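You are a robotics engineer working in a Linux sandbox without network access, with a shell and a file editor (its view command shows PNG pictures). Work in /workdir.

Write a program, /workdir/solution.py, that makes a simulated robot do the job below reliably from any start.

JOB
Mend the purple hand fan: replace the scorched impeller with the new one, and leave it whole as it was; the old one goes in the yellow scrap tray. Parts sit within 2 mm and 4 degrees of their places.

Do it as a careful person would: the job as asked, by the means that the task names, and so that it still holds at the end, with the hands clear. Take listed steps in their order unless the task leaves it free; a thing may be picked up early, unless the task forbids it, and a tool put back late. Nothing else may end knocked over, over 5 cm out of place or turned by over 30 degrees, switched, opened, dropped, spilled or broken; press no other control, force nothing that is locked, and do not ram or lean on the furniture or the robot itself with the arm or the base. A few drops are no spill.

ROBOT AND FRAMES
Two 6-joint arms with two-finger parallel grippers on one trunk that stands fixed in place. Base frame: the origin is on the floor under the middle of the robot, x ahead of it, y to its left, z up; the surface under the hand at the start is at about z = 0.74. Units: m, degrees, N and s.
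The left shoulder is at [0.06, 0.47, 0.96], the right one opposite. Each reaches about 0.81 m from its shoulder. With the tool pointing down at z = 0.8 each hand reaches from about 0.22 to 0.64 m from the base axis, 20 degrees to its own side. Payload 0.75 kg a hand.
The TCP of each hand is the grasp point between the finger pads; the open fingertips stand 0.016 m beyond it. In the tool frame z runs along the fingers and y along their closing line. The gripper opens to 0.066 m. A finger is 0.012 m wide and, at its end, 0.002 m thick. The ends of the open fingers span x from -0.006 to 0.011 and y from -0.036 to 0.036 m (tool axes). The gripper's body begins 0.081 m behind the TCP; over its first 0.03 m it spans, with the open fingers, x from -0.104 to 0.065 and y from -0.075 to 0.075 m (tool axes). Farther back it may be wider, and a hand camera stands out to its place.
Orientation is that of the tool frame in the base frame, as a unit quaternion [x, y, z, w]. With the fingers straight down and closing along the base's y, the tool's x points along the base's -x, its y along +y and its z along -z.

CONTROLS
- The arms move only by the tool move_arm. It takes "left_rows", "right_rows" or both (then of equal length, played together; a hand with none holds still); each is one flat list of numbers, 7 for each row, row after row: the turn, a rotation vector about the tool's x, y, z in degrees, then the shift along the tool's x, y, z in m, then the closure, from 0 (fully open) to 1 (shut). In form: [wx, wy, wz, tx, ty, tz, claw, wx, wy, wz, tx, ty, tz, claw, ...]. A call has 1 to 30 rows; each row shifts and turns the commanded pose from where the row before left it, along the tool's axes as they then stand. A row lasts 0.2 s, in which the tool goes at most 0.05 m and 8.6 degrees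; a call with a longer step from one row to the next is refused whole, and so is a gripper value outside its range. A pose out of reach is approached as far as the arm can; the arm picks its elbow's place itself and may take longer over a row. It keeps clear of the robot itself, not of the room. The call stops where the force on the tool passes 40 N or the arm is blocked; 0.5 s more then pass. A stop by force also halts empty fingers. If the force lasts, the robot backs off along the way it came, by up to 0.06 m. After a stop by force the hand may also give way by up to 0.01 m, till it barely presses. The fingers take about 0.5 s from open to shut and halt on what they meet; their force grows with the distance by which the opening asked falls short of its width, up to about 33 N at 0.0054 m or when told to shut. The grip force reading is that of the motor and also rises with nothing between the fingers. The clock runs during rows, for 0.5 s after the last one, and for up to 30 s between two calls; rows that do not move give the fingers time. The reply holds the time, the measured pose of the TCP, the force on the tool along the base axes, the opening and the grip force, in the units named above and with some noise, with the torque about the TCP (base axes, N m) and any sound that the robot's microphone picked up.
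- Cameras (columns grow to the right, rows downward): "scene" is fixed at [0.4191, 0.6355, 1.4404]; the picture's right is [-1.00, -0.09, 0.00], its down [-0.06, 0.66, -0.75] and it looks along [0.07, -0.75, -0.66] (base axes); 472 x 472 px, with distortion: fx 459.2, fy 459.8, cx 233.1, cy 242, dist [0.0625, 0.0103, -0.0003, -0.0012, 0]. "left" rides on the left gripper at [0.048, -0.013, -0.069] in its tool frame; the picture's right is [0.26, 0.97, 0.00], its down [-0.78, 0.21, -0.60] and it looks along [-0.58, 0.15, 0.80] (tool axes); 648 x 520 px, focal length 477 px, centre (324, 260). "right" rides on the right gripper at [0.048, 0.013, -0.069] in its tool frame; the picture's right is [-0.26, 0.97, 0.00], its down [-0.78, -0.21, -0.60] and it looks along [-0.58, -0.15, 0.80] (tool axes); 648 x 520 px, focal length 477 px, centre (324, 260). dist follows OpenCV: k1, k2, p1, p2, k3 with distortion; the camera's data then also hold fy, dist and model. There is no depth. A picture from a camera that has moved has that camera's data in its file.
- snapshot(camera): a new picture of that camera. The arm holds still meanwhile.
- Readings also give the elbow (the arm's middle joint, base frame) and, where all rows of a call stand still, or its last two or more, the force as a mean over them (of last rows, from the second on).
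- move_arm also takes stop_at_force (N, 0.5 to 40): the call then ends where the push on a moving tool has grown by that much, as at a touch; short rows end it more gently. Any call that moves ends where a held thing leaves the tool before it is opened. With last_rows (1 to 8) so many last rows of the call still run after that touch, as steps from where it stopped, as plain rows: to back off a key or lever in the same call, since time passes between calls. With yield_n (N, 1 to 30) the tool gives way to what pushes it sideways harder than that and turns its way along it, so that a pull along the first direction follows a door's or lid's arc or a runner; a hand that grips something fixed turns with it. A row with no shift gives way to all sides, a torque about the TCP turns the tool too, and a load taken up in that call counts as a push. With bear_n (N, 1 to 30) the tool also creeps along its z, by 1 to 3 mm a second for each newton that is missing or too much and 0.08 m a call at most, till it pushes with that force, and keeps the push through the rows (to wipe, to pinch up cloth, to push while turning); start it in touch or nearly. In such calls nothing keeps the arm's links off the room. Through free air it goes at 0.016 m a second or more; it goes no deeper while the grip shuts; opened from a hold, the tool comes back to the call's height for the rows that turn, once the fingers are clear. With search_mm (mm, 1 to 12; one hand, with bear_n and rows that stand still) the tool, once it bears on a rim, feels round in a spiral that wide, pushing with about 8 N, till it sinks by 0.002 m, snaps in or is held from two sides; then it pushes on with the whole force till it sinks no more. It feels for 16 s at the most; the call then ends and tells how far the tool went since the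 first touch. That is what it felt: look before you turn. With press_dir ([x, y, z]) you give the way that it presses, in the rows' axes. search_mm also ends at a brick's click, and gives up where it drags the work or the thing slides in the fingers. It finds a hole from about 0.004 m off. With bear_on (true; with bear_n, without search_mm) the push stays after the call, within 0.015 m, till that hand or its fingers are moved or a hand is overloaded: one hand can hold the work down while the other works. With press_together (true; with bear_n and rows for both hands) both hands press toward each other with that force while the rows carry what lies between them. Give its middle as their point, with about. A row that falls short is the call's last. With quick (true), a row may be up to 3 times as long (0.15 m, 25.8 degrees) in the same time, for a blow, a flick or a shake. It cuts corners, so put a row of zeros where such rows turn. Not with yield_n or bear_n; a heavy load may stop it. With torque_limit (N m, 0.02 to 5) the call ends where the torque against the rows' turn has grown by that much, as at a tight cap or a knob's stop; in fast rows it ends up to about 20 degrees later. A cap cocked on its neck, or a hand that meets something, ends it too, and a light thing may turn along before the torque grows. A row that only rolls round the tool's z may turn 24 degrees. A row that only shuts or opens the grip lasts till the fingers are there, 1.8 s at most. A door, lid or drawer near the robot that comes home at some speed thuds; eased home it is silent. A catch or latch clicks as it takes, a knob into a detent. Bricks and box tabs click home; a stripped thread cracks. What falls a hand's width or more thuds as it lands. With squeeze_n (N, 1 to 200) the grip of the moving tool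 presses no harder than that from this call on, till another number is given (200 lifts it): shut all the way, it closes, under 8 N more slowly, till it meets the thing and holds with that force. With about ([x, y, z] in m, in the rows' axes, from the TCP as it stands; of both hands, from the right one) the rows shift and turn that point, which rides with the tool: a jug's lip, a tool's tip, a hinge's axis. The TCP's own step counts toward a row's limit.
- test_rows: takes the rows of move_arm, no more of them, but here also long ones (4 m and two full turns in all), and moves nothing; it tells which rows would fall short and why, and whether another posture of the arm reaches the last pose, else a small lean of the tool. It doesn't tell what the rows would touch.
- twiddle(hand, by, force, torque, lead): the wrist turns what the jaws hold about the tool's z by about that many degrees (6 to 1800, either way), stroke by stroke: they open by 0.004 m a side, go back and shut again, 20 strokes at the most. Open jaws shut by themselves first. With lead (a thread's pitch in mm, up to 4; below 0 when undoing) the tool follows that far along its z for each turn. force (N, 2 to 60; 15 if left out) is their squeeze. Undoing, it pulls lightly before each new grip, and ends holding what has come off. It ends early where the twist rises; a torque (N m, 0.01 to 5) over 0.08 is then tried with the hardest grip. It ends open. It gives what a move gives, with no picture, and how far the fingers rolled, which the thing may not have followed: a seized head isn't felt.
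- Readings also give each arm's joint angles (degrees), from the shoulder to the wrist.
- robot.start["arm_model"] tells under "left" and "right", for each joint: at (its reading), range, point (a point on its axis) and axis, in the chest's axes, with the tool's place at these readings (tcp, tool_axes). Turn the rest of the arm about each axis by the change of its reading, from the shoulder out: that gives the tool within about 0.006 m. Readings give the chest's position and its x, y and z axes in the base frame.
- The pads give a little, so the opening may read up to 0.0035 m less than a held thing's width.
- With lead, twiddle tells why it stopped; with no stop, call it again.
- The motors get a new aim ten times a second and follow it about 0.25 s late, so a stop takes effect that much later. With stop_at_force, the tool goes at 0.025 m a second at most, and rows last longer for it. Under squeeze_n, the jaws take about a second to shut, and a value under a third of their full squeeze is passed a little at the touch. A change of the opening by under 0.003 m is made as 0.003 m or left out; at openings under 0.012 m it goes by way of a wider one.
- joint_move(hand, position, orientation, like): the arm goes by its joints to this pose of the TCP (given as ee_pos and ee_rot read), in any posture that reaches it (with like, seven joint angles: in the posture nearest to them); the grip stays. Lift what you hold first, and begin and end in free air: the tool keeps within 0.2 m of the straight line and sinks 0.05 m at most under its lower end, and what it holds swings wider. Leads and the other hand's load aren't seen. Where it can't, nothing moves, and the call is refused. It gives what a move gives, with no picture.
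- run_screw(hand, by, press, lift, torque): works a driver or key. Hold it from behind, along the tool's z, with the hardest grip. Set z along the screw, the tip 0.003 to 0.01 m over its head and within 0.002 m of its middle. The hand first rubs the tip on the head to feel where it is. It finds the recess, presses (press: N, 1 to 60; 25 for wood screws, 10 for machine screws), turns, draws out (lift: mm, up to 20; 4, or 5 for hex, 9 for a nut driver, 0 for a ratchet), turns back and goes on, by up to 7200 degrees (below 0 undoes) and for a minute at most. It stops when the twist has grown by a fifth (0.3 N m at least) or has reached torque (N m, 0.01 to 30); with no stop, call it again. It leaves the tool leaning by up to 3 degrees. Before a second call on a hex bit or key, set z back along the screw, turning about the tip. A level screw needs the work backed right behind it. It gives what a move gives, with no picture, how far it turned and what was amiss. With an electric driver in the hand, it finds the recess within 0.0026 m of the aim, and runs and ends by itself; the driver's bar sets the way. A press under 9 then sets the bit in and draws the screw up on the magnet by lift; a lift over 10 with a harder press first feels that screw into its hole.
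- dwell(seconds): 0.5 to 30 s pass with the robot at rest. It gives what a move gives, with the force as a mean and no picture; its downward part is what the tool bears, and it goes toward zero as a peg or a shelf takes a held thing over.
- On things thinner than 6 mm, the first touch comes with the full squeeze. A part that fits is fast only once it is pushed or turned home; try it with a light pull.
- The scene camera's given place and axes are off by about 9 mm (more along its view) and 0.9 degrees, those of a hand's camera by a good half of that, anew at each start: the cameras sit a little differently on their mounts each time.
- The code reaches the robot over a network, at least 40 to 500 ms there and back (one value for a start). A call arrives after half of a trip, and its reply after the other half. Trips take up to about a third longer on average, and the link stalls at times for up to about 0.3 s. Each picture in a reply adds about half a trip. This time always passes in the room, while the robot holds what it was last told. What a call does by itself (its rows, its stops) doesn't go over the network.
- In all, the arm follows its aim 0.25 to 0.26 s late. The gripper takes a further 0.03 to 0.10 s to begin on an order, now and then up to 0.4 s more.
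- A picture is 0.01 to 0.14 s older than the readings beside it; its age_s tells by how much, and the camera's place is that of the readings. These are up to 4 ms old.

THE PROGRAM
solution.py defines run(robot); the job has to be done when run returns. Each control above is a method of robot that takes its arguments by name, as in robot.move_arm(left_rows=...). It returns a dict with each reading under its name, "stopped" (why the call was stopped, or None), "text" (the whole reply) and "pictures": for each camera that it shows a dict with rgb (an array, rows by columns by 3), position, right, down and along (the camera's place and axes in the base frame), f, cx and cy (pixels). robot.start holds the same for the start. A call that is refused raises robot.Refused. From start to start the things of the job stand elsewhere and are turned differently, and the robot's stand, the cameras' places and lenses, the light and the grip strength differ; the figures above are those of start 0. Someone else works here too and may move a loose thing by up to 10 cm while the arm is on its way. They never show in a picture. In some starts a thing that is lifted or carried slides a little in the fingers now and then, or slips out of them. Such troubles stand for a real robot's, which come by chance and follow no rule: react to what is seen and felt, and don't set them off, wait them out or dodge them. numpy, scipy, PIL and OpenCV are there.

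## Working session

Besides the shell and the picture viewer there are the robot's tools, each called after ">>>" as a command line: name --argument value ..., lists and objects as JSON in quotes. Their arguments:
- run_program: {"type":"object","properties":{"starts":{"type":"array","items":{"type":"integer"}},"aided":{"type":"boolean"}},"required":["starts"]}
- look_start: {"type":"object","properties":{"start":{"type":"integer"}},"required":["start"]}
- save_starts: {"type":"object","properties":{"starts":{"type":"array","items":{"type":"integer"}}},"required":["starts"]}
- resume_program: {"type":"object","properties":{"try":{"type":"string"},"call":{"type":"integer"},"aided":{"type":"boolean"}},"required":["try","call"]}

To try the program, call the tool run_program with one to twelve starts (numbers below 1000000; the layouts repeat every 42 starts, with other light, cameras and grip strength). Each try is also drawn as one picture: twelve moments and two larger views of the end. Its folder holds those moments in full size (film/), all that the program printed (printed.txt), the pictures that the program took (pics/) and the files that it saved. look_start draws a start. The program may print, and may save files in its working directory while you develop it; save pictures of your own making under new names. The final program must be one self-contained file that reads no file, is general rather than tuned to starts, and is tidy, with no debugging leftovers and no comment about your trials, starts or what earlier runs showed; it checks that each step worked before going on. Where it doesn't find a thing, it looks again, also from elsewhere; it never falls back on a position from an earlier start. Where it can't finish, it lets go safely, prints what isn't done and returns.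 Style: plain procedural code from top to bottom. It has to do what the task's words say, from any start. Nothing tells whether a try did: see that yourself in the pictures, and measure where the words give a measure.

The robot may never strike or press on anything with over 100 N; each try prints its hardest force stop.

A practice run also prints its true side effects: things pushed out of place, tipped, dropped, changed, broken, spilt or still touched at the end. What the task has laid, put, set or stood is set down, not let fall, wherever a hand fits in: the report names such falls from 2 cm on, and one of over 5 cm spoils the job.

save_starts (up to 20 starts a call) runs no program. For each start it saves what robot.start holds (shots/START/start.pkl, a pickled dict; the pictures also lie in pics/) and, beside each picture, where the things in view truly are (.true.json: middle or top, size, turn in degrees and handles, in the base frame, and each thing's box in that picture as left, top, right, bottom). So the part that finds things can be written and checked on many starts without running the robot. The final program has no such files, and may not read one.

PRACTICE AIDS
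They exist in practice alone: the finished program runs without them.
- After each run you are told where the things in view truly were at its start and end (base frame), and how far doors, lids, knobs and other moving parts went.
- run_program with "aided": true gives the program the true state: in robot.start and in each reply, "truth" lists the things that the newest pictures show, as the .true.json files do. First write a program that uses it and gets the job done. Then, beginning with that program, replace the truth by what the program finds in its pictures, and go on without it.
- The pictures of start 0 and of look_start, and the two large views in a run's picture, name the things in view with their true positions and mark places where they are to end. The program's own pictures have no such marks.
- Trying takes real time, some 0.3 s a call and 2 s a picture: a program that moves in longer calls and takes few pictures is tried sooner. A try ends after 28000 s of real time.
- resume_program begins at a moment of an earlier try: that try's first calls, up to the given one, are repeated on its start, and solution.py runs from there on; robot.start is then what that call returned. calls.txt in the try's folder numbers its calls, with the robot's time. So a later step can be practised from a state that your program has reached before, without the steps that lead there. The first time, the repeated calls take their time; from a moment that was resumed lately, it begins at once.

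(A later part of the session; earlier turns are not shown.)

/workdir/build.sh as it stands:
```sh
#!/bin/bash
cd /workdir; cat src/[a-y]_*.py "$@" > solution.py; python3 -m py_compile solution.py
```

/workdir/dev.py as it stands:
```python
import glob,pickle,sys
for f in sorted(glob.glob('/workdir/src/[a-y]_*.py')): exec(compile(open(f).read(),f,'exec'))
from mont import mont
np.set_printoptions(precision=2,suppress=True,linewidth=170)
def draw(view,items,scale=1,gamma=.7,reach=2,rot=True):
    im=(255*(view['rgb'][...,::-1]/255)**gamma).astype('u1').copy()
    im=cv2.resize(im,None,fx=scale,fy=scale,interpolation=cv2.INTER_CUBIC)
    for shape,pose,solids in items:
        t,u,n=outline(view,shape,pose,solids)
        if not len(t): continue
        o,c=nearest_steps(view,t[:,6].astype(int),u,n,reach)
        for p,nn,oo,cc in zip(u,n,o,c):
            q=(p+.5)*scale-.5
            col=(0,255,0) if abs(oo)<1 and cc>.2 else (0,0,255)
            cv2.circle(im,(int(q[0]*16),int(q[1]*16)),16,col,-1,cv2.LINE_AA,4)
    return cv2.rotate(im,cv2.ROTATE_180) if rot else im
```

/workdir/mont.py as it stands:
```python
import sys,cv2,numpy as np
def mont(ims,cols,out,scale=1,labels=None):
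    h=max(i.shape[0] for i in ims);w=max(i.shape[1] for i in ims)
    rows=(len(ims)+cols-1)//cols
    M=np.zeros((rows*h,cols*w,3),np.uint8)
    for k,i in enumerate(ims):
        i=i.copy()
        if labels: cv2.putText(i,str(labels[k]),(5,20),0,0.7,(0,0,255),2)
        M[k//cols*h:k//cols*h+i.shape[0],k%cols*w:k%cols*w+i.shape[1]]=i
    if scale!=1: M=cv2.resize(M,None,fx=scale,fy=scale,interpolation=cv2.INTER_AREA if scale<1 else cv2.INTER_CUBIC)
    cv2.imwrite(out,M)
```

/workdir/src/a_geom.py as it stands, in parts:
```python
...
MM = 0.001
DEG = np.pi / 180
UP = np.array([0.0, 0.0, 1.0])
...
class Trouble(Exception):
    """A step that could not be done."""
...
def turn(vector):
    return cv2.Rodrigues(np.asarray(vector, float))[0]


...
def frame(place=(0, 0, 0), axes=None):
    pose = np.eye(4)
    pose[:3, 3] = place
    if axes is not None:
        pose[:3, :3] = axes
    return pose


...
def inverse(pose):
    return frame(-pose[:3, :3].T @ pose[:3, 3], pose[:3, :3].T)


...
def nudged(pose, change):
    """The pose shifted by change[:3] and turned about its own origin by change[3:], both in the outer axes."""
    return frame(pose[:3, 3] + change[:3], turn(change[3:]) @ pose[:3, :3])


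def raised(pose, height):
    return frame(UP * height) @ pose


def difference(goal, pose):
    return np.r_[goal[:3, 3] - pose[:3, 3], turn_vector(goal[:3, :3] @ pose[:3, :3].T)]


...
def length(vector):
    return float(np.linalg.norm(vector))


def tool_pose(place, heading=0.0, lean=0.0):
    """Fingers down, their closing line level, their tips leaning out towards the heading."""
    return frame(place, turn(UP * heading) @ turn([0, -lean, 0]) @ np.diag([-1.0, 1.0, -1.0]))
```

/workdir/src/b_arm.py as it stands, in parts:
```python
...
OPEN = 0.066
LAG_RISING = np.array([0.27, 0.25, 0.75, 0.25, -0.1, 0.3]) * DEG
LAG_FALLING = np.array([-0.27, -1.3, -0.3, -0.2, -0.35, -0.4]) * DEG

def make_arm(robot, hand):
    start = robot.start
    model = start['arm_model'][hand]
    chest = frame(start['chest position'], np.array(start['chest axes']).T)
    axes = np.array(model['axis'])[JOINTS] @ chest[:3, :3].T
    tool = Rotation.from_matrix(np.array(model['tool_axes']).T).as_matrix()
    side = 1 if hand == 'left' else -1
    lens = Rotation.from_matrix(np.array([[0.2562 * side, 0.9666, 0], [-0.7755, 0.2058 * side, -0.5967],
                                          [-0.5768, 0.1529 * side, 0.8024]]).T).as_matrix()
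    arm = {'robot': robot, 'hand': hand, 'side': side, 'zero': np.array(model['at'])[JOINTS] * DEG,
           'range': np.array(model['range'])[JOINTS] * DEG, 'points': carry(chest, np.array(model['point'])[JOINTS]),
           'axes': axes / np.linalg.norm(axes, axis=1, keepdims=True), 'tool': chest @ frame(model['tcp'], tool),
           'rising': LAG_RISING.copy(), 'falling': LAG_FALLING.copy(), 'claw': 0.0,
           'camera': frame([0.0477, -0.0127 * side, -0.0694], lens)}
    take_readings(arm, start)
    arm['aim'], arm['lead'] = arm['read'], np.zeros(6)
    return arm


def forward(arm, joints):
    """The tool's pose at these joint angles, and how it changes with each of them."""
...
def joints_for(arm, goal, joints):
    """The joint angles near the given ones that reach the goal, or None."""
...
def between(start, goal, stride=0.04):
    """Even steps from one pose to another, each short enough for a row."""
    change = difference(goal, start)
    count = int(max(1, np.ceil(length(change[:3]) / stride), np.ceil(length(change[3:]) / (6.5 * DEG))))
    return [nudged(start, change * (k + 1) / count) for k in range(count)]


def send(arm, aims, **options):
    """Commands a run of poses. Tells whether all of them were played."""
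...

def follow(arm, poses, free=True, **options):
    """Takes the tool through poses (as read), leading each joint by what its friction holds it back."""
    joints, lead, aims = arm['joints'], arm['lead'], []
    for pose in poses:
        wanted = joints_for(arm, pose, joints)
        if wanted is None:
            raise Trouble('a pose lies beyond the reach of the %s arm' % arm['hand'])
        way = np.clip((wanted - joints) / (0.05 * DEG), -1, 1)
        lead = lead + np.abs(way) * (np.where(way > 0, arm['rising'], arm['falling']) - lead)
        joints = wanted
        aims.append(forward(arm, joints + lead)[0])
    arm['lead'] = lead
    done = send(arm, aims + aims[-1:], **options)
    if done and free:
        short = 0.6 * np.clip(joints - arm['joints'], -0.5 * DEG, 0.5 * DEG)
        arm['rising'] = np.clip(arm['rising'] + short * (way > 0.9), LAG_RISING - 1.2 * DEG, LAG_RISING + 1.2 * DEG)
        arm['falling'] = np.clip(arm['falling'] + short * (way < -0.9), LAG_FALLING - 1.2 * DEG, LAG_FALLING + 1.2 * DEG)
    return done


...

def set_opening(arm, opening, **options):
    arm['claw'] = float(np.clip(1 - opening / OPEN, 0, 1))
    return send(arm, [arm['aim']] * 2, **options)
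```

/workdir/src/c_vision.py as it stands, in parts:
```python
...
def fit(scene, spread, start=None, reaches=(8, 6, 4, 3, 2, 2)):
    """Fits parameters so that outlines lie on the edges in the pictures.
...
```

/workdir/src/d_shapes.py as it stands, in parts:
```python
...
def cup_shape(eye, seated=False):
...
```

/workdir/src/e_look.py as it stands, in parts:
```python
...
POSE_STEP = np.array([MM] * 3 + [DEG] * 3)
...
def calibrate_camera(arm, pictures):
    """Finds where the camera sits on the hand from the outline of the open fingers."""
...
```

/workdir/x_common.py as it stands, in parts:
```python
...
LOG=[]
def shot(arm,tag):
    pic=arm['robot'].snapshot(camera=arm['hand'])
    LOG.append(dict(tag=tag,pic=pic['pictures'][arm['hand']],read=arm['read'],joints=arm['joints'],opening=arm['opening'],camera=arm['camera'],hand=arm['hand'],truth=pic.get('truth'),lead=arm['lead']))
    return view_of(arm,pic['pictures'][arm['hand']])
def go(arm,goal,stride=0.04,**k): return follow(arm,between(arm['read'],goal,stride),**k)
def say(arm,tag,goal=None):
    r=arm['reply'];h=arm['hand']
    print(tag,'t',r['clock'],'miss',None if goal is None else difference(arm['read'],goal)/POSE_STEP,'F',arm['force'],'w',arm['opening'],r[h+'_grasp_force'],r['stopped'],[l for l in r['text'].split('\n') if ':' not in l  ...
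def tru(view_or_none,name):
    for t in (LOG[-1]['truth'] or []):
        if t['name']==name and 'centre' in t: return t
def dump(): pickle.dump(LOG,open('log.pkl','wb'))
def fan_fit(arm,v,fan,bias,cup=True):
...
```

View /workdir/v/a.png

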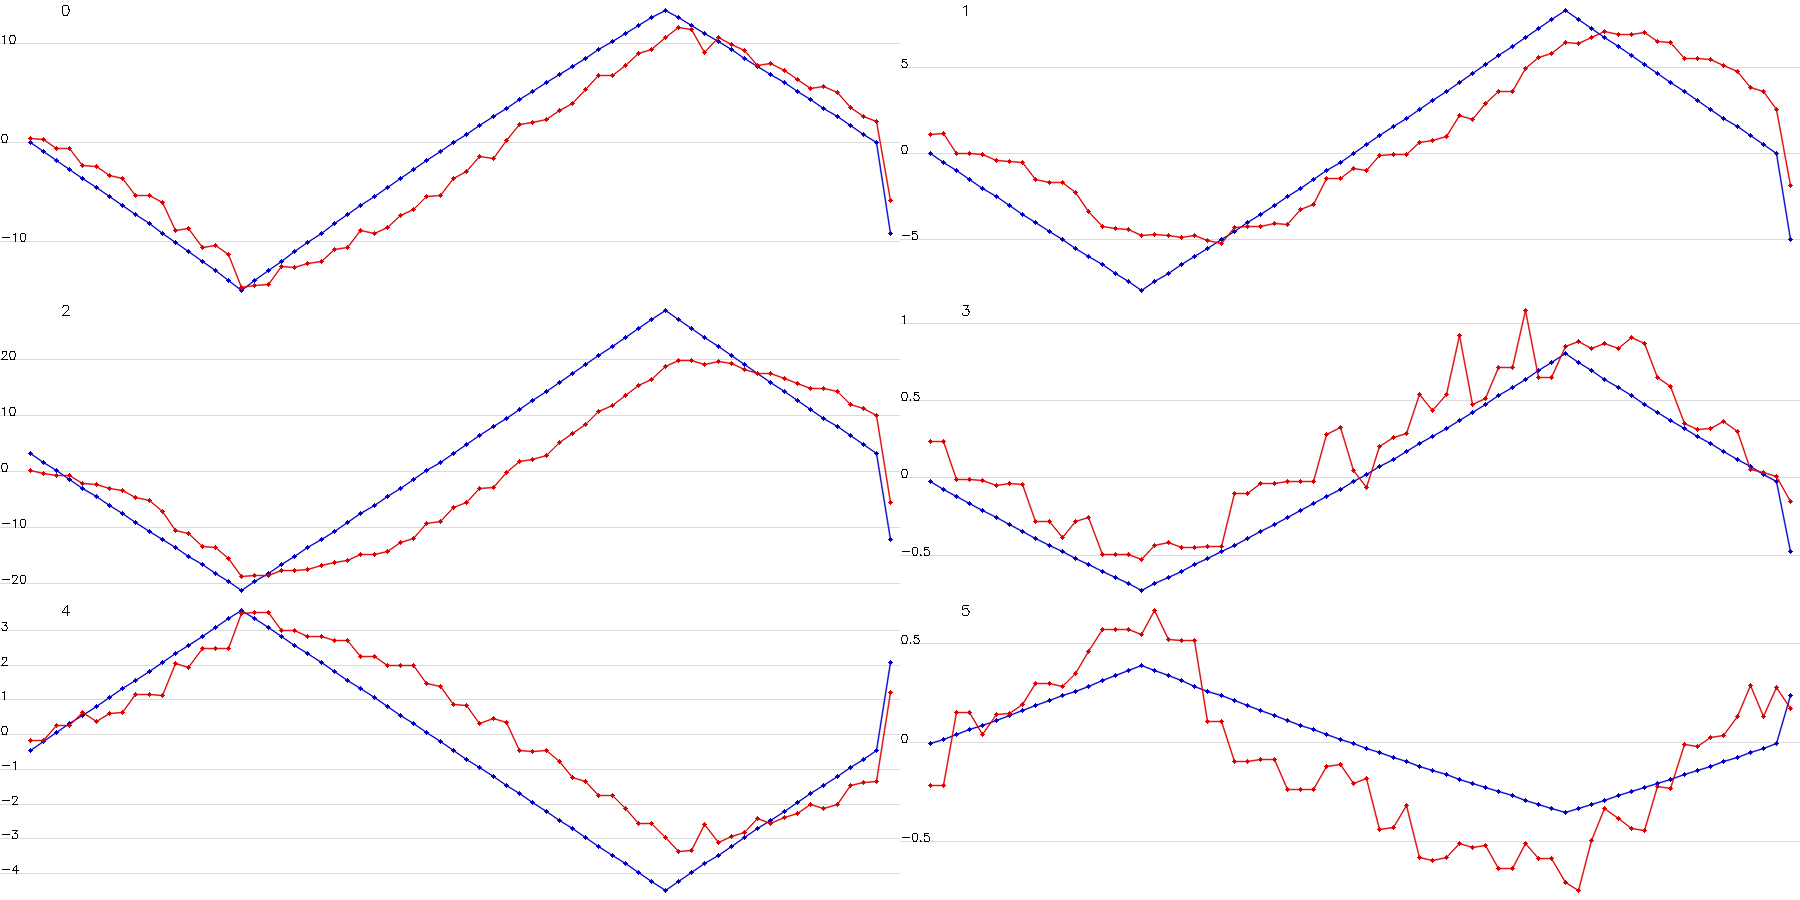

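```bash
cd /workdir; python3 - <<'E'
s=open('src/b_arm.py').read()
a=s.index('def follow(');b=s.index('def set_opening')
s=s[:a]+'''def follow(arm, poses, **options):
    """Takes the tool through poses (as read), leading each joint by what its friction holds it back."""
    joints = arm['joints']
    aimed = joints_for(arm, arm['aim'], joints)
    lead = np.zeros(6) if aimed is None else aimed - joints
    low, high = np.minimum(LAG_FALLING, lead), np.maximum(LAG_RISING, lead)
    aims = []
    for pose in poses:
        wanted = joints_for(arm, pose, joints)
        if wanted is None:
            raise Trouble('a pose lies beyond the reach of the %s arm' % arm['hand'])
        step, joints = wanted - joints, wanted
        fade = np.minimum(np.abs(step) / (6 * DEG), 1)
        low, high = low + fade * (LAG_FALLING - low), high + fade * (LAG_RISING - high)
        lead = np.clip(lead + LEAD_GAIN * step, low, high)
        aims.append(forward(arm, joints + lead)[0])
    return send(arm, aims + aims[-1:], **options)


def settle(arm, goal, tolerance=0.6 * MM, tries=6):
    """Repeats small moves till the readings agree with the goal."""
    for _ in range(tries):
        miss = difference(goal, arm['read'])
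        if length(miss[:2]) < tolerance and abs(miss[2]) < 2 * tolerance and length(miss[3:]) < 0.8 * DEG:
            return True
        follow(arm, between(arm['read'], nudged(arm['read'], miss * [0.8, 0.8, 0.8, 0.5, 0.5, 0.5]), 0.01))
    return False


'''+s[b:]
s=s.replace("LAG_RISING = np.array([0.27, 0.25, 0.75, 0.25, -0.1, 0.3]) * DEG","LAG_RISING = np.array([0.23, 0.3, 0.6, 0.2, -0.15, 0.25]) * DEG")
s=s.replace("LAG_FALLING = np.array([-0.27, -1.3, -0.3, -0.2, -0.35, -0.4]) * DEG","LAG_FALLING = np.array([-0.23, -1.25, -0.2, -0.1, -0.3, -0.25]) * DEG\nLEAD_GAIN = np.array([2.5, 5.0, 2.0, 0.5, 0.0, 0.5])")
s=s.replace("            'rising': LAG_RISING.copy(), 'falling': LAG_FALLING.copy(), 'claw': 0.0,\n","").replace("           'rising': LAG_RISING.copy(), 'falling': LAG_FALLING.copy(), 'claw': 0.0,\n           'camera'","           'claw': 0.0, 'camera'")
s=s.replace("arm['aim'], arm['lead'] = arm['read'], np.zeros(6)","arm['aim'] = arm['read']")
open('src/b_arm.py','w').write(s)
s=open('src/a_geom.py').read()
s=s.replace("heading=0.0, lean=0.0):","heading=0.0, lean=0.0, roll=0.0):").replace("np.diag([-1.0, 1.0, -1.0]))","np.diag([-1.0, 1.0, -1.0]) @ turn(UP * roll))")
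open('src/a_geom.py','w').write(s)
s=open('x_common.py').read().replace(",lead=arm['lead']","")
open('x_common.py','w').write(s)
E
cat > x1.py <<'E'
def run(robot):
    L=make_arm(robot,'left');R=make_arm(robot,'right')
    fan=frame([.405,.095,.74])
    go(R,tool_pose([.3,-.3,1.0]))
    go(L,tool_pose([.33,.1,.95]))
    shot(L,'cal');print(calibrate_camera(L,[robot.start['pictures']['left'],LOG[-1]['pic']]))
    shot(R,'cal');print(calibrate_camera(R,[robot.start['pictures']['right'],LOG[-1]['pic']]))
    LOG.clear()
    bias=np.eye(4)
    tip=frame([-.0031,0,-.016])
    at=lambda z:tool_pose(fan[:3,3]+UP*z*MM,-45*DEG,20*DEG)@tip
    for z in(110,80,78):
        g=inverse(bias)@at(z);go(L,g,0.03);say(L,'go',g);settle(L,g);say(L,'settled',g);bias=fan_fit(L,shot(L,'whole'),fan,bias)
    hold=lambda z:tool_pose(fan[:3,3]+np.array([0,-78,z])*MM,55*DEG,45*DEG,90*DEG)@tip
    go(R,frame([-.03,-.05,0])@hold(120));say(R,'go',hold(120));shot(R,'hold')
    set_opening(R,0)
    go(R,hold(60),0.02);say(R,'go',hold(60));settle(R,hold(60),1.5*MM);shot(L,'hold')
    go(R,hold(46),0.004);say(R,'go',hold(46))
    d=R['aim'][:3,:3].T@-UP
    send(R,[R['aim']]*10,bear_n=20,bear_on=True,press_dir=[float(v) for v in d]);say(R,'press',hold(46));print(R['reply']['text'])
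    bias=fan_fit(L,shot(L,'whole'),fan,bias)
    g=inverse(bias)@at(50);go(L,g,0.004);say(L,'down',g);settle(L,g);say(L,'down',g)
    set_opening(L,0,squeeze_n=30);say(L,'shut',g);shot(L,'gripped')
    robot.snapshot(camera='scene')
    z0=L['read'][2,3];a0=L['aim']
    for k in range(1,16):
        send(L,[raised(a0,(k-.5)*.006),raised(a0,k*.006)]);say(L,'up %d'%k,g);print(L['reply']['right_force'],L['reply']['right_ee_pos'])
        if L['read'][2,3]>z0+.012:break
    shot(L,'lift');print(tru(0,'rear cup'),tru(0,'rejected hand fan'),tru(0,'air duct'))
    robot.snapshot(camera='scene')
    dump()
E
./build.sh x_common.py x1.py
```

```text
(no output)
```

>>> run_program --starts '[2]' --aided true

```text
start 2: the program ran to its end; ended at 34 s after 33 calls; force stops 0; side effects: rw cup is still touched; picture: runs/008_start2/film.png
truly, at the start (base frame, m): air duct middle [0.405, 0.095, 0.792], turned -90.0 degrees; new impeller middle [0.25, 0.003, 0.747], turned -24.0 degrees; rear cup middle [0.405, 0.095, 0.796], turned -90.0 degrees; scorched impeller middle [0.405, 0.095, 0.791], turned -90.0 degrees; yellow scrap tray top [0.52, -0.055, 0.744], turned -90.0 degrees; rejected hand fan middle [0.405, 0.038, 0.768], turned -90.0 degrees; yellow scrap tray middle [0.52, -0.055, 0.752], turned -90.0 degrees; guide pillar middle [0.51, -0.377, 0.766], turned -90.0 degrees
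truly, at the end (base frame, m): air duct middle [0.402, 0.098, 0.794], turned -90.0 degrees; new impeller middle [0.25, 0.003, 0.747], turned -24.0 degrees; rear cup middle [0.399, 0.1, 0.81], turned -90.0 degrees; scorched impeller middle [0.404, 0.096, 0.791], turned -90.0 degrees; yellow scrap tray top [0.52, -0.055, 0.744], turned -90.0 degrees; rejected hand fan middle [0.405, 0.039, 0.768], turned -90.0 degrees; yellow scrap tray middle [0.52, -0.055, 0.752], turned -90.0 degrees; hand fan leaflet middle [0.774, 0.044, 0.873], turned -71.0 degrees
press t 23.9 miss [-0.45  0.15  2.09 -0.77  0.42 -0.07] F [-4.2 -3.2  4.9] w 0.0 21.6 None []
clock: 23.9
left_ee_pos: [0.4057, 0.0978, 0.8372]
left_ee_rot: [0.336, 0.924, -0.091, 0.155]
left_force: [-2.5, 2.4, 0.8]
left_wrist_torque: [-0.03, 0.01, 0.01]
left_width: 0.066
left_grasp_force: 0.1
left_joint angles: [46.6, 27.8, 0.0, 97.5, 2.5, 33.9, 4.7]
left_elbow: [0.1919, 0.33, 1.197]
right_ee_pos: [0.4006, 0.0061, 0.7994]
right_ee_rot: [0.279, 0.884, 0.358, 0.114]
right_force: [-4.2, -3.2, 4.9]
right_still pressing with: 20
right_wrist_torque: [0.0, 0.11, 0.06]
right_width: 0.0
right_grasp_force: 21.6
right_joint angles: [54.3, 39.0, 0.0, 96.3, 36.1, 0.7, 53.4]
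right_elbow: [0.1968, -0.279, 1.1561]
right hand out of reach, approached as far as the arm can: row 1 (row 1: the arm can't take that pose from this posture; short by 0.0 m and 0.0 degrees)
right joints allow a turn about the tool's z of: [260.0, -360.0]
chest position: [0.0001, 0.0001, 0.9598]
chest axes: [[1.0, 0.0, 0.0], [0.0, 1.0, 0.0], [0.0, 0.0, 1.0]]
fan fit 0.58 [ 0.24 -1.97 -2.03  3.06 -2.14 -4.18] [0.81 0.6 ]
down t 26.7 miss [ 0.16  0.37  0.07 -0.05 -0.15 -0.15] F [ 1.  -0.5  2.1] w 0.066 0.1 None []
down t 26.7 miss [ 0.16  0.37  0.07 -0.05 -0.15 -0.15] F [ 1.  -0.5  2.1] w 0.066 0.1 None []
shut t 28.5 miss [ 2.06  2.37 -0.03  0.11 -0.31  0.04] F [1.4 1.6 4.1] w 0.0592 28.4 None []
up 1 t 29.9 miss [ 1.36  2.57 -0.13  0.17 -0.09  0.13] F [ 2.8 -1.6 -1.5] w 0.0592 28.1 None []
[-2.2, -2.3, 2.6] [0.4015, 0.0068, 0.7994]
up 2 t 30.9 miss [0.96 2.77 0.17 0.38 0.08 0.02] F [ 7.2 -5.4 -9.8] w 0.0592 28.4 None []
[-3.1, -4.0, 4.7] [0.4015, 0.007, 0.7995]
up 3 t 32.0 miss [-2.44  4.27  4.87  0.75  0.82  0.14] F [ 2.8 -2.5 -4.2] w 0.0592 28.0 None ['heard: pop']
[-3.7, -3.6, 3.5] [0.4016, 0.0072, 0.7996]
up 4 t 33.0 miss [-3.74  5.37  9.27  1.07  1.31  0.  ] F [ 1.2 -2.1 -3.9] w 0.0592 28.1 None []
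[-3.2, -2.3, 2.0] [0.4016, 0.0074, 0.7997]
up 5 t 34.0 miss [-4.74  5.97 14.37  1.07  1.31  0.  ] F [ 2.6 -1.3 -3.5] w 0.0592 27.9 None []
[-2.5, -1.9, 1.9] [0.4016, 0.0074, 0.7997]
{'name': 'rear cup', 'centre': [0.399, 0.1, 0.81], 'size': [0.062, 0.062, 0.027], 'yaw': -90.0, 'tilt': 1, 'foot_top_z': [0.796, 0.824]} {'name': 'rejected hand fan', 'centre': [0.405, 0.039, 0.768], 'size': [0.176, 0.062, 0.044], 'yaw': -90.0, 'tilt': 0, 'foot_top_z': [0.746, 0.79]} {'name': 'air duct', 'centre': [0.402, 0.098, 0.794], 'size': [0.052, 0.052, 0.026], 'yaw': -90.0, 'tilt': 6, 'foot_top_z': [0.778, 0.81]}
```

```bash
cd /workdir; head -17 runs/008_start2/printed.txt | cut -c1-150; python3 -c "
from dev import *
L=pickle.load(open('runs/008_start2/log.pkl','rb'))
ims=[cv2.rotate(l['pic']['rgb'][...,::-1].copy(),cv2.ROTATE_180) for l in L]
sc=[cv2.imread(f) for f in sorted(glob.glob('runs/008_start2/pics/*scene.png'))]
mont([ims[i] for i in(3,5,6,7)]+sc[1:],3,'v/a.png',scale=.8)
"
```

```text
True
True
go t 8.1 miss [-0.09  0.89 -0.8   0.09  0.14  0.09] F [ 0.5 -0.3  2.3] w 0.066 0.1 None []
settled t 11.2 miss [-0.39 -0.31 -0.6   0.26  0.05 -0.35] F [-1.6  0.7 -1.7] w 0.066 0.2 None []
fan fit 0.2 [-1.03 -0.56  0.41  3.42 -1.79 -3.78] [0.87 0.69]
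go t 12.5 miss [-0.39  0.35  0.55  0.05 -0.19  0.11] F [ 0.5 -0.2  2.9] w 0.066 0.1 None []
settled t 12.5 miss [-0.39  0.35  0.55  0.05 -0.19  0.11] F [ 0.5 -0.2  2.9] w 0.066 0.1 None []
fan fit 0.53 [-1.04 -1.08 -2.6   3.11 -2.08 -4.21] [0.74 0.65]
go t 13.9 miss [-1.   -0.11 -1.14 -0.04  0.34  0.26] F [-4.4  3.4  0.1] w 0.066 0.1 None []
settled t 14.9 miss [ 0.4   0.39 -0.34  0.16  0.12  0.06] F [-3.8  3.1 -0.6] w 0.066 0.0 None []
fan fit 0.59 [-0.83 -1.26 -2.89  3.19 -1.91 -4.22] [0.78 0.53]
go t 17.9 miss [-32.35 -52.25  -0.21  -0.23   0.09  -0.01] F [-3.9 -3.2  2.4] w 0.066 0.1 None []
go t 21.4 miss [-0.85 -0.75  0.59 -0.12 -0.06 -0.07] F [-3.1 -3.7  3.2] w 0.0 22.0 None []
go t 23.1 miss [-0.45  0.05  3.79 -0.62  0.41 -0.19] F [-4.  -3.3  3.2] w 0.0 22.3 None []
press t 23.9 miss [-0.45  0.15  2.09 -0.77  0.42 -0.07] F [-4.2 -3.2  4.9] w 0.0 21.6 None []
clock: 23.9
left_ee_pos: [0.4057, 0.0978, 0.8372]
```

View /workdir/v/a.png

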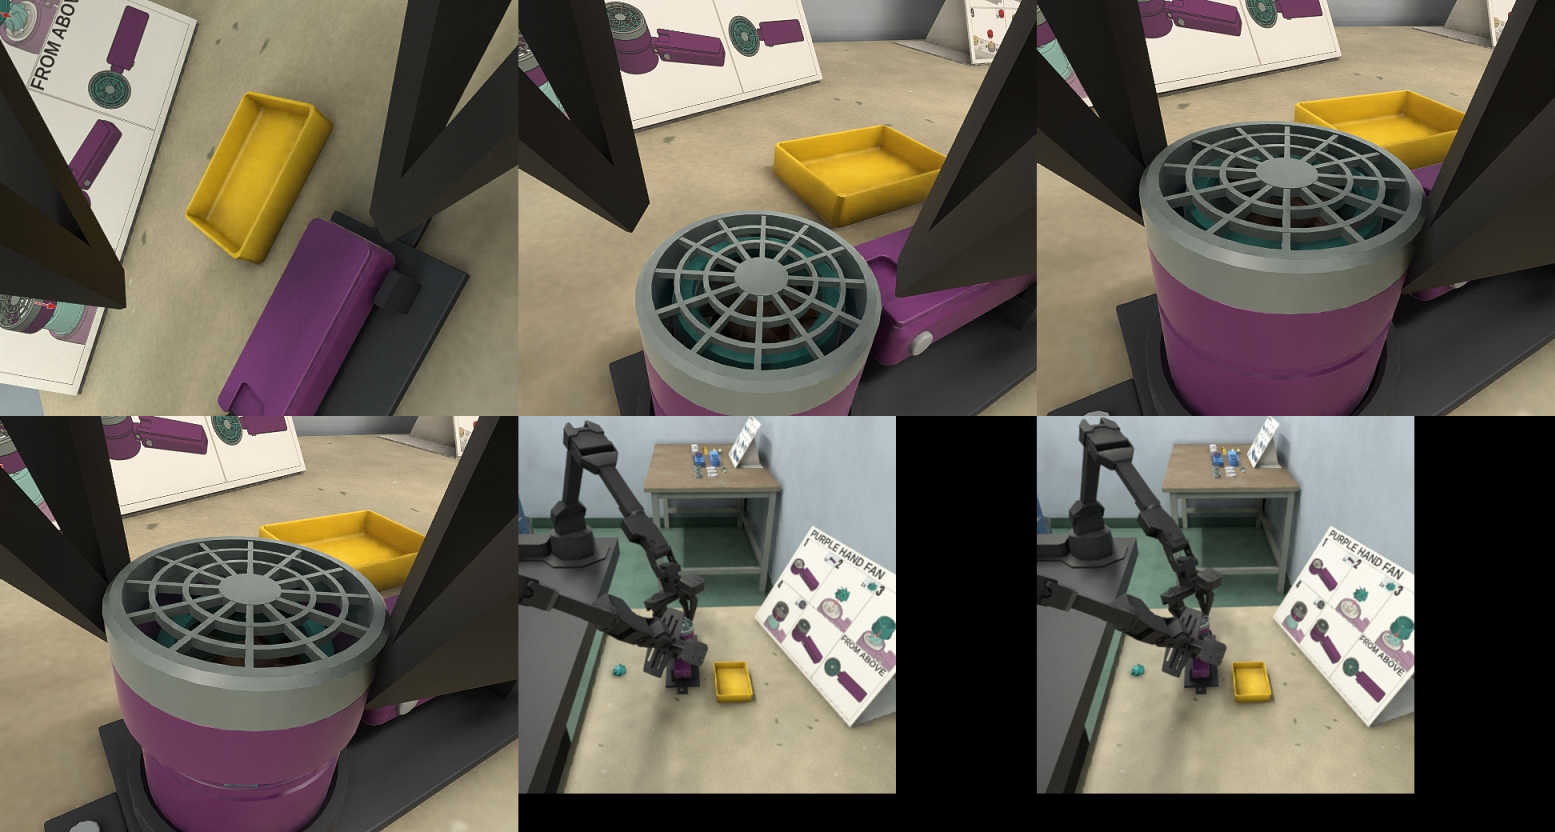

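```bash
cd /workdir; cat >> x_common.py <<'E'
def cup_fit(arm,v,fan,bias):
    cam=bias@v['read']@arm['camera']
    items=lambda c:[(lambda e:cup_shape(e,True),inverse(c)@raised(fan,.042),())]
    f=fit(lambda x:[(v,*it) for it in items(nudged(cam,x))],POSE_STEP*[10,10,10,4,4,4])
    tool=nudged(cam,f['x'])@inverse(arm['camera'])
    print('cup fit',difference(tool,v['read'])/POSE_STEP,np.array(f['share']))
    return tool@inverse(v['read'])
tip=frame([-.0031,0,-.016])
def tour(L,c,tag,bias,z=0):
    for p,hd,ln in (([-20,20,110],-45,10),([0,-10,95],-10,-10),([-45,-10,100],20,10),([-60,20,75],-20,25),([-20,50,80],-80,20),([10,0,90],-100,-5),([0,0,85],-45,20)):
        go(L,inverse(bias)@tool_pose(c+np.array(p)*MM+UP*z,hd*DEG,ln*DEG)@tip);shot(L,tag)
E
cat > x1.py <<'E'
def run(robot):
  try:
    L=make_arm(robot,'left');R=make_arm(robot,'right')
    fan=frame([.405,.095,.74]);c=fan[:3,3]
    go(R,tool_pose([.3,-.3,1.0]))
    go(L,tool_pose([.33,.1,.95]))
    shot(L,'cal');print(calibrate_camera(L,[robot.start['pictures']['left'],LOG[-1]['pic']]))
    shot(R,'cal');print(calibrate_camera(R,[robot.start['pictures']['right'],LOG[-1]['pic']]))
    LOG.clear()
    bias=np.eye(4)
    at=lambda z,p=c:tool_pose(np.r_[p[:2],.74+z*MM],-45*DEG,15*DEG)@tip
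    g=at(110);go(L,g);bias=fan_fit(L,shot(L,'whole'),fan,bias)
    hold=lambda z:tool_pose(c+np.array([0,-85,z])*MM,80*DEG,30*DEG,90*DEG)@tip
    go(R,frame([-.03,-.05,0])@hold(120));shot(R,'hold')
    set_opening(R,0)
    go(R,hold(60),0.02);say(R,'go',hold(60));settle(R,hold(60),1.5*MM)
    go(R,hold(46),0.004);say(R,'go',hold(46))
    d=R['aim'][:3,:3].T@-UP
    send(R,[R['aim']]*10,bear_n=12,bear_on=True,press_dir=[float(v) for v in d]);say(R,'press',hold(46));print(R['joints']/DEG)
    for z in(80,78):
        g=inverse(bias)@at(z);go(L,g,0.03);settle(L,g);say(L,'settled',g);v=shot(L,'whole');bias=fan_fit(L,v,fan,bias);bias=cup_fit(L,v,fan,bias)
    g=inverse(bias)@at(50);go(L,g,0.004);say(L,'down',g);settle(L,g);say(L,'down',g);cup_fit(L,shot(L,'around'),fan,bias)
    set_opening(L,0,squeeze_n=20);say(L,'shut',g);cup_fit(L,shot(L,'gripped'),fan,bias)
    g=L['read']
    for k in range(1,8):
        follow(L,[raised(g,(k-.5)*.004),raised(g,k*.004)]);say(L,'up %d'%k,g);print(L['reply']['right_force'],L['reply']['right_ee_pos'])
        if L['read'][2,3]>g[2,3]+.003:break
    go(L,raised(g,.045),.004);say(L,'up',g)
    shot(L,'lift');print(tru(0,'rear cup'),tru(0,'air duct'))
    p=np.array([.30,.17]);go(L,inverse(bias)@at(95,p));go(L,inverse(bias)@at(20,p),.02);shot(L,'cupheld')
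    for z in(14,10,6,3):
        g=inverse(bias)@at(z,p);go(L,g,.002);say(L,'set',g)
    set_opening(L,OPEN);say(L,'open',g);go(L,raised(L['read'],.04),.005);shot(L,'cupfree');print(tru(0,'rear cup'))
    go(L,raised(L['read'],.07))
    print('aim',difference(R['aim'],R['read'])/POSE_STEP);R['aim']=R['read'];go(R,raised(R['read'],.06),.02);say(R,'up',hold(46));go(R,tool_pose([.3,-.3,1.0]));set_opening(R,OPEN);say(R,'park',tool_pose([.3,-.3,1.0]))
    tour(L,c,'duct',bias);print(tru(0,'air duct'),tru(0,'rejected hand fan'))
    g=inverse(bias)@at(76);go(L,g);settle(L,g);shot(L,'duct')
    g=inverse(bias)@at(49);go(L,g,.004);settle(L,g);set_opening(L,0,squeeze_n=12);say(L,'shut',g);shot(L,'ductgrip')
    go(L,raised(L['read'],.01),.002);say(L,'up',g);shot(L,'ductlift');go(L,raised(L['read'],.03),.003);shot(L,'ductlift');print(tru(0,'air duct'),tru(0,'rejected hand fan'),tru(0,'scorched impeller'))
    p=np.array([.49,.18]);go(L,inverse(bias)@at(95,p));go(L,inverse(bias)@at(22,p),.02);shot(L,'ductheld')
    for z in(14,10,6):
        g=inverse(bias)@at(z,p);go(L,g,.002);say(L,'set',g)
    set_opening(L,OPEN);say(L,'open',g);go(L,raised(L['read'],.04),.005);shot(L,'ductfree');print(tru(0,'air duct'))
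    go(L,raised(L['read'],.07))
    tour(L,c,'imp',bias,-.01)
    g=inverse(bias)@at(70);go(L,g);set_opening(L,.05);settle(L,g);shot(L,'imp')
    g=inverse(bias)@at(46);go(L,g,.004);settle(L,g);set_opening(L,0,squeeze_n=12);say(L,'shut',g);shot(L,'impgrip')
    for k in range(3):
        go(L,raised(L['read'],.006),.002);say(L,'up',g);shot(L,'implift');print(tru(0,'rejected hand fan'),tru(0,'scorched impeller'))
  finally: dump()
E
./build.sh x_common.py x1.py
```

```text
(no output)
```

>>> run_program --starts '[2]' --aided true

```text
start 2: the program ran to its end; ended at 150 s after 122 calls; force stops 0; side effects: rw fan was pushed out of place; rw scorched is still touched; picture: runs/009_start2/film.png
truly, at the start (base frame, m): air duct middle [0.405, 0.095, 0.792], turned -90.0 degrees; new impeller middle [0.25, 0.003, 0.747], turned -24.0 degrees; rear cup middle [0.405, 0.095, 0.796], turned -90.0 degrees; scorched impeller middle [0.405, 0.095, 0.791], turned -90.0 degrees; yellow scrap tray top [0.52, -0.055, 0.744], turned -90.0 degrees; rejected hand fan middle [0.405, 0.038, 0.768], turned -90.0 degrees; yellow scrap tray middle [0.52, -0.055, 0.752], turned -90.0 degrees; guide pillar middle [0.51, -0.377, 0.766], turned -90.0 degrees
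truly, at the end (base frame, m): air duct middle [0.481, 0.18, 0.753], turned -90.0 degrees; new impeller middle [0.25, 0.003, 0.747], turned -24.0 degrees; rear cup middle [0.29, 0.159, 0.754], turned -91.0 degrees; scorched impeller middle [0.406, 0.093, 0.809], turned -90.0 degrees; yellow scrap tray top [0.52, -0.055, 0.744], turned -90.0 degrees; rejected hand fan middle [0.404, 0.039, 0.779], turned -89.0 degrees; yellow scrap tray middle [0.52, -0.055, 0.752], turned -90.0 degrees; guide pillar middle [0.51, -0.377, 0.766], turned -90.0 degrees; guide pillar middle [0.51, -0.422, 0.766], turned -90.0 degrees; guide pillar middle [0.51, -0.467, 0.766], turned -90.0 degrees; pillar block middle [0.51, -0.445, 0.748], turned -90.0 degrees; hand fan leaflet middle [0.774, 0.044, 0.873], turned -71.0 degrees; core insert middle [0.595, -0.43, 0.756], turned -90.0 degrees; core insert middle [0.595, -0.505, 0.756], turned -90.0 degrees
, 'size': [0.176, 0.062, 0.044], 'yaw': -90.0, 'tilt': 0, 'foot_top_z': [0.746, 0.79]}
shut t 88.8 miss [ 1.19 -0.81  1.77 -0.02 -0.04  0.15] F [ 0.3 -0.6  0.1] w 0.047 9.8 None []
up t 91.1 miss [ 4.29 -4.21 15.97 -0.93 -0.81  0.23] F [ 3.9 -4.  -3.1] w 0.047 9.9 None []
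{'name': 'air duct', 'centre': [0.408, 0.091, 0.838], 'size': [0.052, 0.052, 0.026], 'yaw': -89.0, 'tilt': 1, 'foot_top_z': [0.824, 0.851]} {'name': 'rejected hand fan', 'centre': [0.405, 0.037, 0.768], 'size': [0.176, 0.062, 0.044], 'yaw': -90.0, 'tilt': 0, 'foot_top_z': [0.746, 0.79]} {'name': 'scorched impeller', 'centre': [0.405, 0.094, 0.791], 'size': [0.037, 0.037, 0.014], 'yaw': -90.0, 'tilt': 0, 'foot_top_z': [0.784, 0.798]}
set t 99.7 miss [ 0.45 -1.52  5.18 -0.28 -0.21 -0.22] F [-2.2  1.3  9.4] w 0.047 9.9 None []
set t 101.5 miss [ 3.   -2.7   8.47 -0.69 -0.9   0.05] F [-3.7  1.9 15.9] w 0.047 10.4 None []
set t 103.8 miss [ 3.75 -3.27  8.16 -0.78 -1.13  0.03] F [-5.9  3.3 19.1] w 0.048 12.9 None []
open t 105.0 miss [ 0.65 -3.97  3.06 -0.34 -0.46 -0.45] F [-3.6  0.2 17.1] w 0.0655 0.1 None []
{'name': 'air duct', 'centre': [0.481, 0.18, 0.753], 'size': [0.052, 0.052, 0.026], 'yaw': -90.0, 'tilt': 0, 'foot_top_z': [0.74, 0.766]}
shut t 143.2 miss [ 0.6   0.56 -0.44  0.09 -0.06  0.2 ] F [ 3.4 -2.8 -0.2] w 0.0355 9.7 None []
up t 145.1 miss [-0.8   1.46  3.06  0.41  0.21  0.45] F [ 3.  -0.8 -5.1] w 0.0355 9.4 None []
{'name': 'rejected hand fan', 'centre': [0.404, 0.038, 0.772], 'size': [0.176, 0.062, 0.044], 'yaw': -90.0, 'tilt': 2, 'foot_top_z': [0.748, 0.796]} {'name': 'scorched impeller', 'centre': [0.403, 0.096, 0.794], 'size': [0.037, 0.037, 0.014], 'yaw': -90.0, 'tilt': 2, 'foot_top_z': [0.786, 0.802]}
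up t 147.4 miss [-0.3   0.76 10.66  0.37  0.1   0.46] F [-0.1  0.  -4.2] w 0.0355 11.1 None []
{'name': 'rejected hand fan', 'centre': [0.404, 0.039, 0.775], 'size': [0.176, 0.062, 0.044], 'yaw': -89.0, 'tilt': 5, 'foot_top_z': [0.745, 0.804]} {'name': 'scorched impeller', 'centre': [0.404, 0.095, 0.801], 'size': [0.037, 0.037, 0.014], 'yaw': -90.0, 'tilt': 5, 'foot_top_z': [0.792, 0.811]}
up t 149.3 miss [ 1.   -0.74 18.16  0.04 -0.16  0.32] F [ 1.5 -1.5 -4.2] w 0.0355 10.7 None []
{'name': 'rejected hand fan', 'centre': [0.404, 0.039, 0.779], 'size': [0.176, 0.062, 0.044], 'yaw': -89.0, 'tilt': 9, 'foot_top_z': [0.744, 0.814]} {'name': 'scorched impeller', 'centre': [0.406, 0.093, 0.809], 'size': [0.037, 0.037, 0.014], 'yaw': -90.0, 'tilt': 9, 'foot_top_z': [0.798, 0.82]}
```

```bash
cd /workdir; cat > pr.sh <<'E'
sed -E "s/'size': \[[^]]*\], //g; s/'name': //g; s/'(centre|yaw|tilt|foot_top_z)': //g; s/None \[\]$//" "$1"/printed.txt | cut -c1-230
E
chmod +x pr.sh; ./pr.sh runs/009_start2 | head -32
```

```text
True
True
fan fit 0.19 [-0.37  0.28  0.93  3.96 -1.83 -3.67] [0.82 0.83]
go t 14.2 miss [-0.96 -2.48 -1.06 -0.22  0.05  0.15] F [-4.8 -6.4  1.8] w 0.0 21.3 
go t 16.9 miss [-1.36  1.92  1.34  0.15  0.1   0.29] F [-3.1 -3.9  3.1] w 0.0 22.0 
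press t 19.5 miss [ 0.74  4.72  0.64  1.06 -0.32  0.2 ] F [-5.3 -8.1 12.9] w 0.0 21.9 
[48.66 43.23 80.37 29.82 32.75 36.44]
settled t 20.8 miss [ 0.38  0.26 -0.28  0.18 -0.29 -0.47] F [ 1.1 -0.8  1.7] w 0.066 0.1 
fan fit 0.52 [-2.5  -0.87 -0.73  4.46 -2.6  -3.24] [0.54 0.81]
cup fit [-1.58 -0.52 -1.26  3.3  -1.84 -4.16] [0.69]
settled t 28.4 miss [ 0.12  0.05  0.18 -0.3  -0.05  0.28] F [ 4.3 -5.5 -2.2] w 0.066 0.0 
fan fit 0.55 [-0.59 -1.22 -2.8   3.16 -2.26 -4.28] [0.79 0.65]
cup fit [-0.59 -1.22 -2.8   3.16 -2.28 -4.29] [0.79]
down t 30.9 miss [-0.95  1.03 -0.03  0.28  0.11  0.2 ] F [-1.   0.1  2.7] w 0.066 0.0 
down t 34.0 miss [-0.05 -0.27 -0.33  0.19  0.12 -0.07] F [ 3.1 -2.5 -0.3] w 0.066 0.1 
cup fit [-0.5  -1.21 -2.63  3.22 -1.99 -4.36] [0.79]
shut t 35.4 miss [ 1.75  1.33 -0.63 -0.09  0.11  0.13] F [ 2.9 -2.8  2. ] w 0.0592 18.4 
cup fit [-0.75 -1.41 -2.63  3.32 -2.03 -4.4 ] [0.78]
up 1 t 36.9 miss [ 0.6  -0.6   5.4  -0.33 -0.24  0.  ] F [ 3.3 -2.8 -3.3] w 0.0592 18.3 None ['heard: pop']
[-5.2, -8.0, 13.0] [0.4084, 0.0078, 0.8008]
up t 39.7 miss [-0.1   0.4  45.7   0.19 -0.19 -0.07] F [ 0.9  0.4 -3.4] w 0.0592 17.7 
{'rear cup', [0.406, 0.097, 0.841], -89.0, 0, [0.827, 0.855]} {'air duct', [0.405, 0.096, 0.792], -90.0, 0, [0.779, 0.805]}
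set t 45.1 miss [0.31 0.62 0.12 0.28 0.11 0.2 ] F [-1.7  3.3  2.2] w 0.0592 18.4 
set t 46.5 miss [ 0.96 -1.36  1.71 -0.14 -0.36  0.18] F [1.2 1.2 2.8] w 0.0592 17.8 
set t 48.0 miss [-0.59 -0.63  0.4  -0.27 -0.07  0.13] F [-0.8 -0.6  7. ] w 0.0592 17.8 
set t 49.2 miss [ 0.62 -0.76  3.09 -0.07 -0.29 -0.19] F [-5.   5.6 12.2] w 0.0592 18.1 
open t 50.4 miss [-0.78  0.94 -1.61  0.22  0.45 -0.36] F [-2.5  1.6  2.9] w 0.066 0.1 
{'rear cup', [0.29, 0.159, 0.754], -91.0, 0, [0.74, 0.767]}
aim [-2.47 -1.93 -3.26 -1.04  0.39  0.19]
up t 56.2 miss [-1.86  2.62 42.64  0.05  0.3   0.45] F [-0.1 -0.2 -4.4] w 0.0 22.0 
park t 60.2 miss [-0.7   0.3  -7.6  -0.11 -0.34  0.23] F [4.6 3.2 0.7] w 0.066 0.1 
{'air duct', [0.405, 0.095, 0.792], -90.0, 0, [0.779, 0.805]} {'rejected hand fan', [0.405, 0.038, 0.768], -90.0, 0, [0.746, 0.79]}
```

```bash
cd /workdir; python3 -c "
from dev import *
L=pickle.load(open('runs/009_start2/log.pkl','rb'))
print([(i,l['tag']) for i,l in enumerate(L)])
ims=[cv2.rotate(l['pic']['rgb'][...,::-1].copy(),cv2.ROTATE_180) for l in L]
T=lambda t,k=0:[i for i,l in zip(ims,L) if l['tag']==t][k]
mont([T('gripped'),T('lift'),T('cupheld'),T('duct',3),T('duct',5),T('duct',7),T('ductgrip'),T('ductlift',0),T('ductfree')],3,'v/a.png')
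mont([T('imp',0),T('imp',3),T('imp',5),T('imp',7),T('impgrip'),T('implift',2)],3,'v/b.png')
"
```

```text
[(0, 'whole'), (1, 'hold'), (2, 'whole'), (3, 'whole'), (4, 'around'), (5, 'gripped'), (6, 'lift'), (7, 'cupheld'), (8, 'cupfree'), (9, 'duct'), (10, 'duct'), (11, 'duct'), (12, 'duct'), (13, 'duct'), (14, 'duct'), (15, 'duct'), (16, 'duct'), (17, 'ductgrip'), (18, 'ductlift'), (19, 'ductlift'), (20, 'ductheld'), (21, 'ductfree'), (22, 'imp'), (23, 'imp'), (24, 'imp'), (25, 'imp'), (26, 'imp'), (27, 'imp'), (28, 'imp'), (29, 'imp'), (30, 'impgrip'), (31, 'implift'), (32, 'implift'), (33, 'implift')]
```

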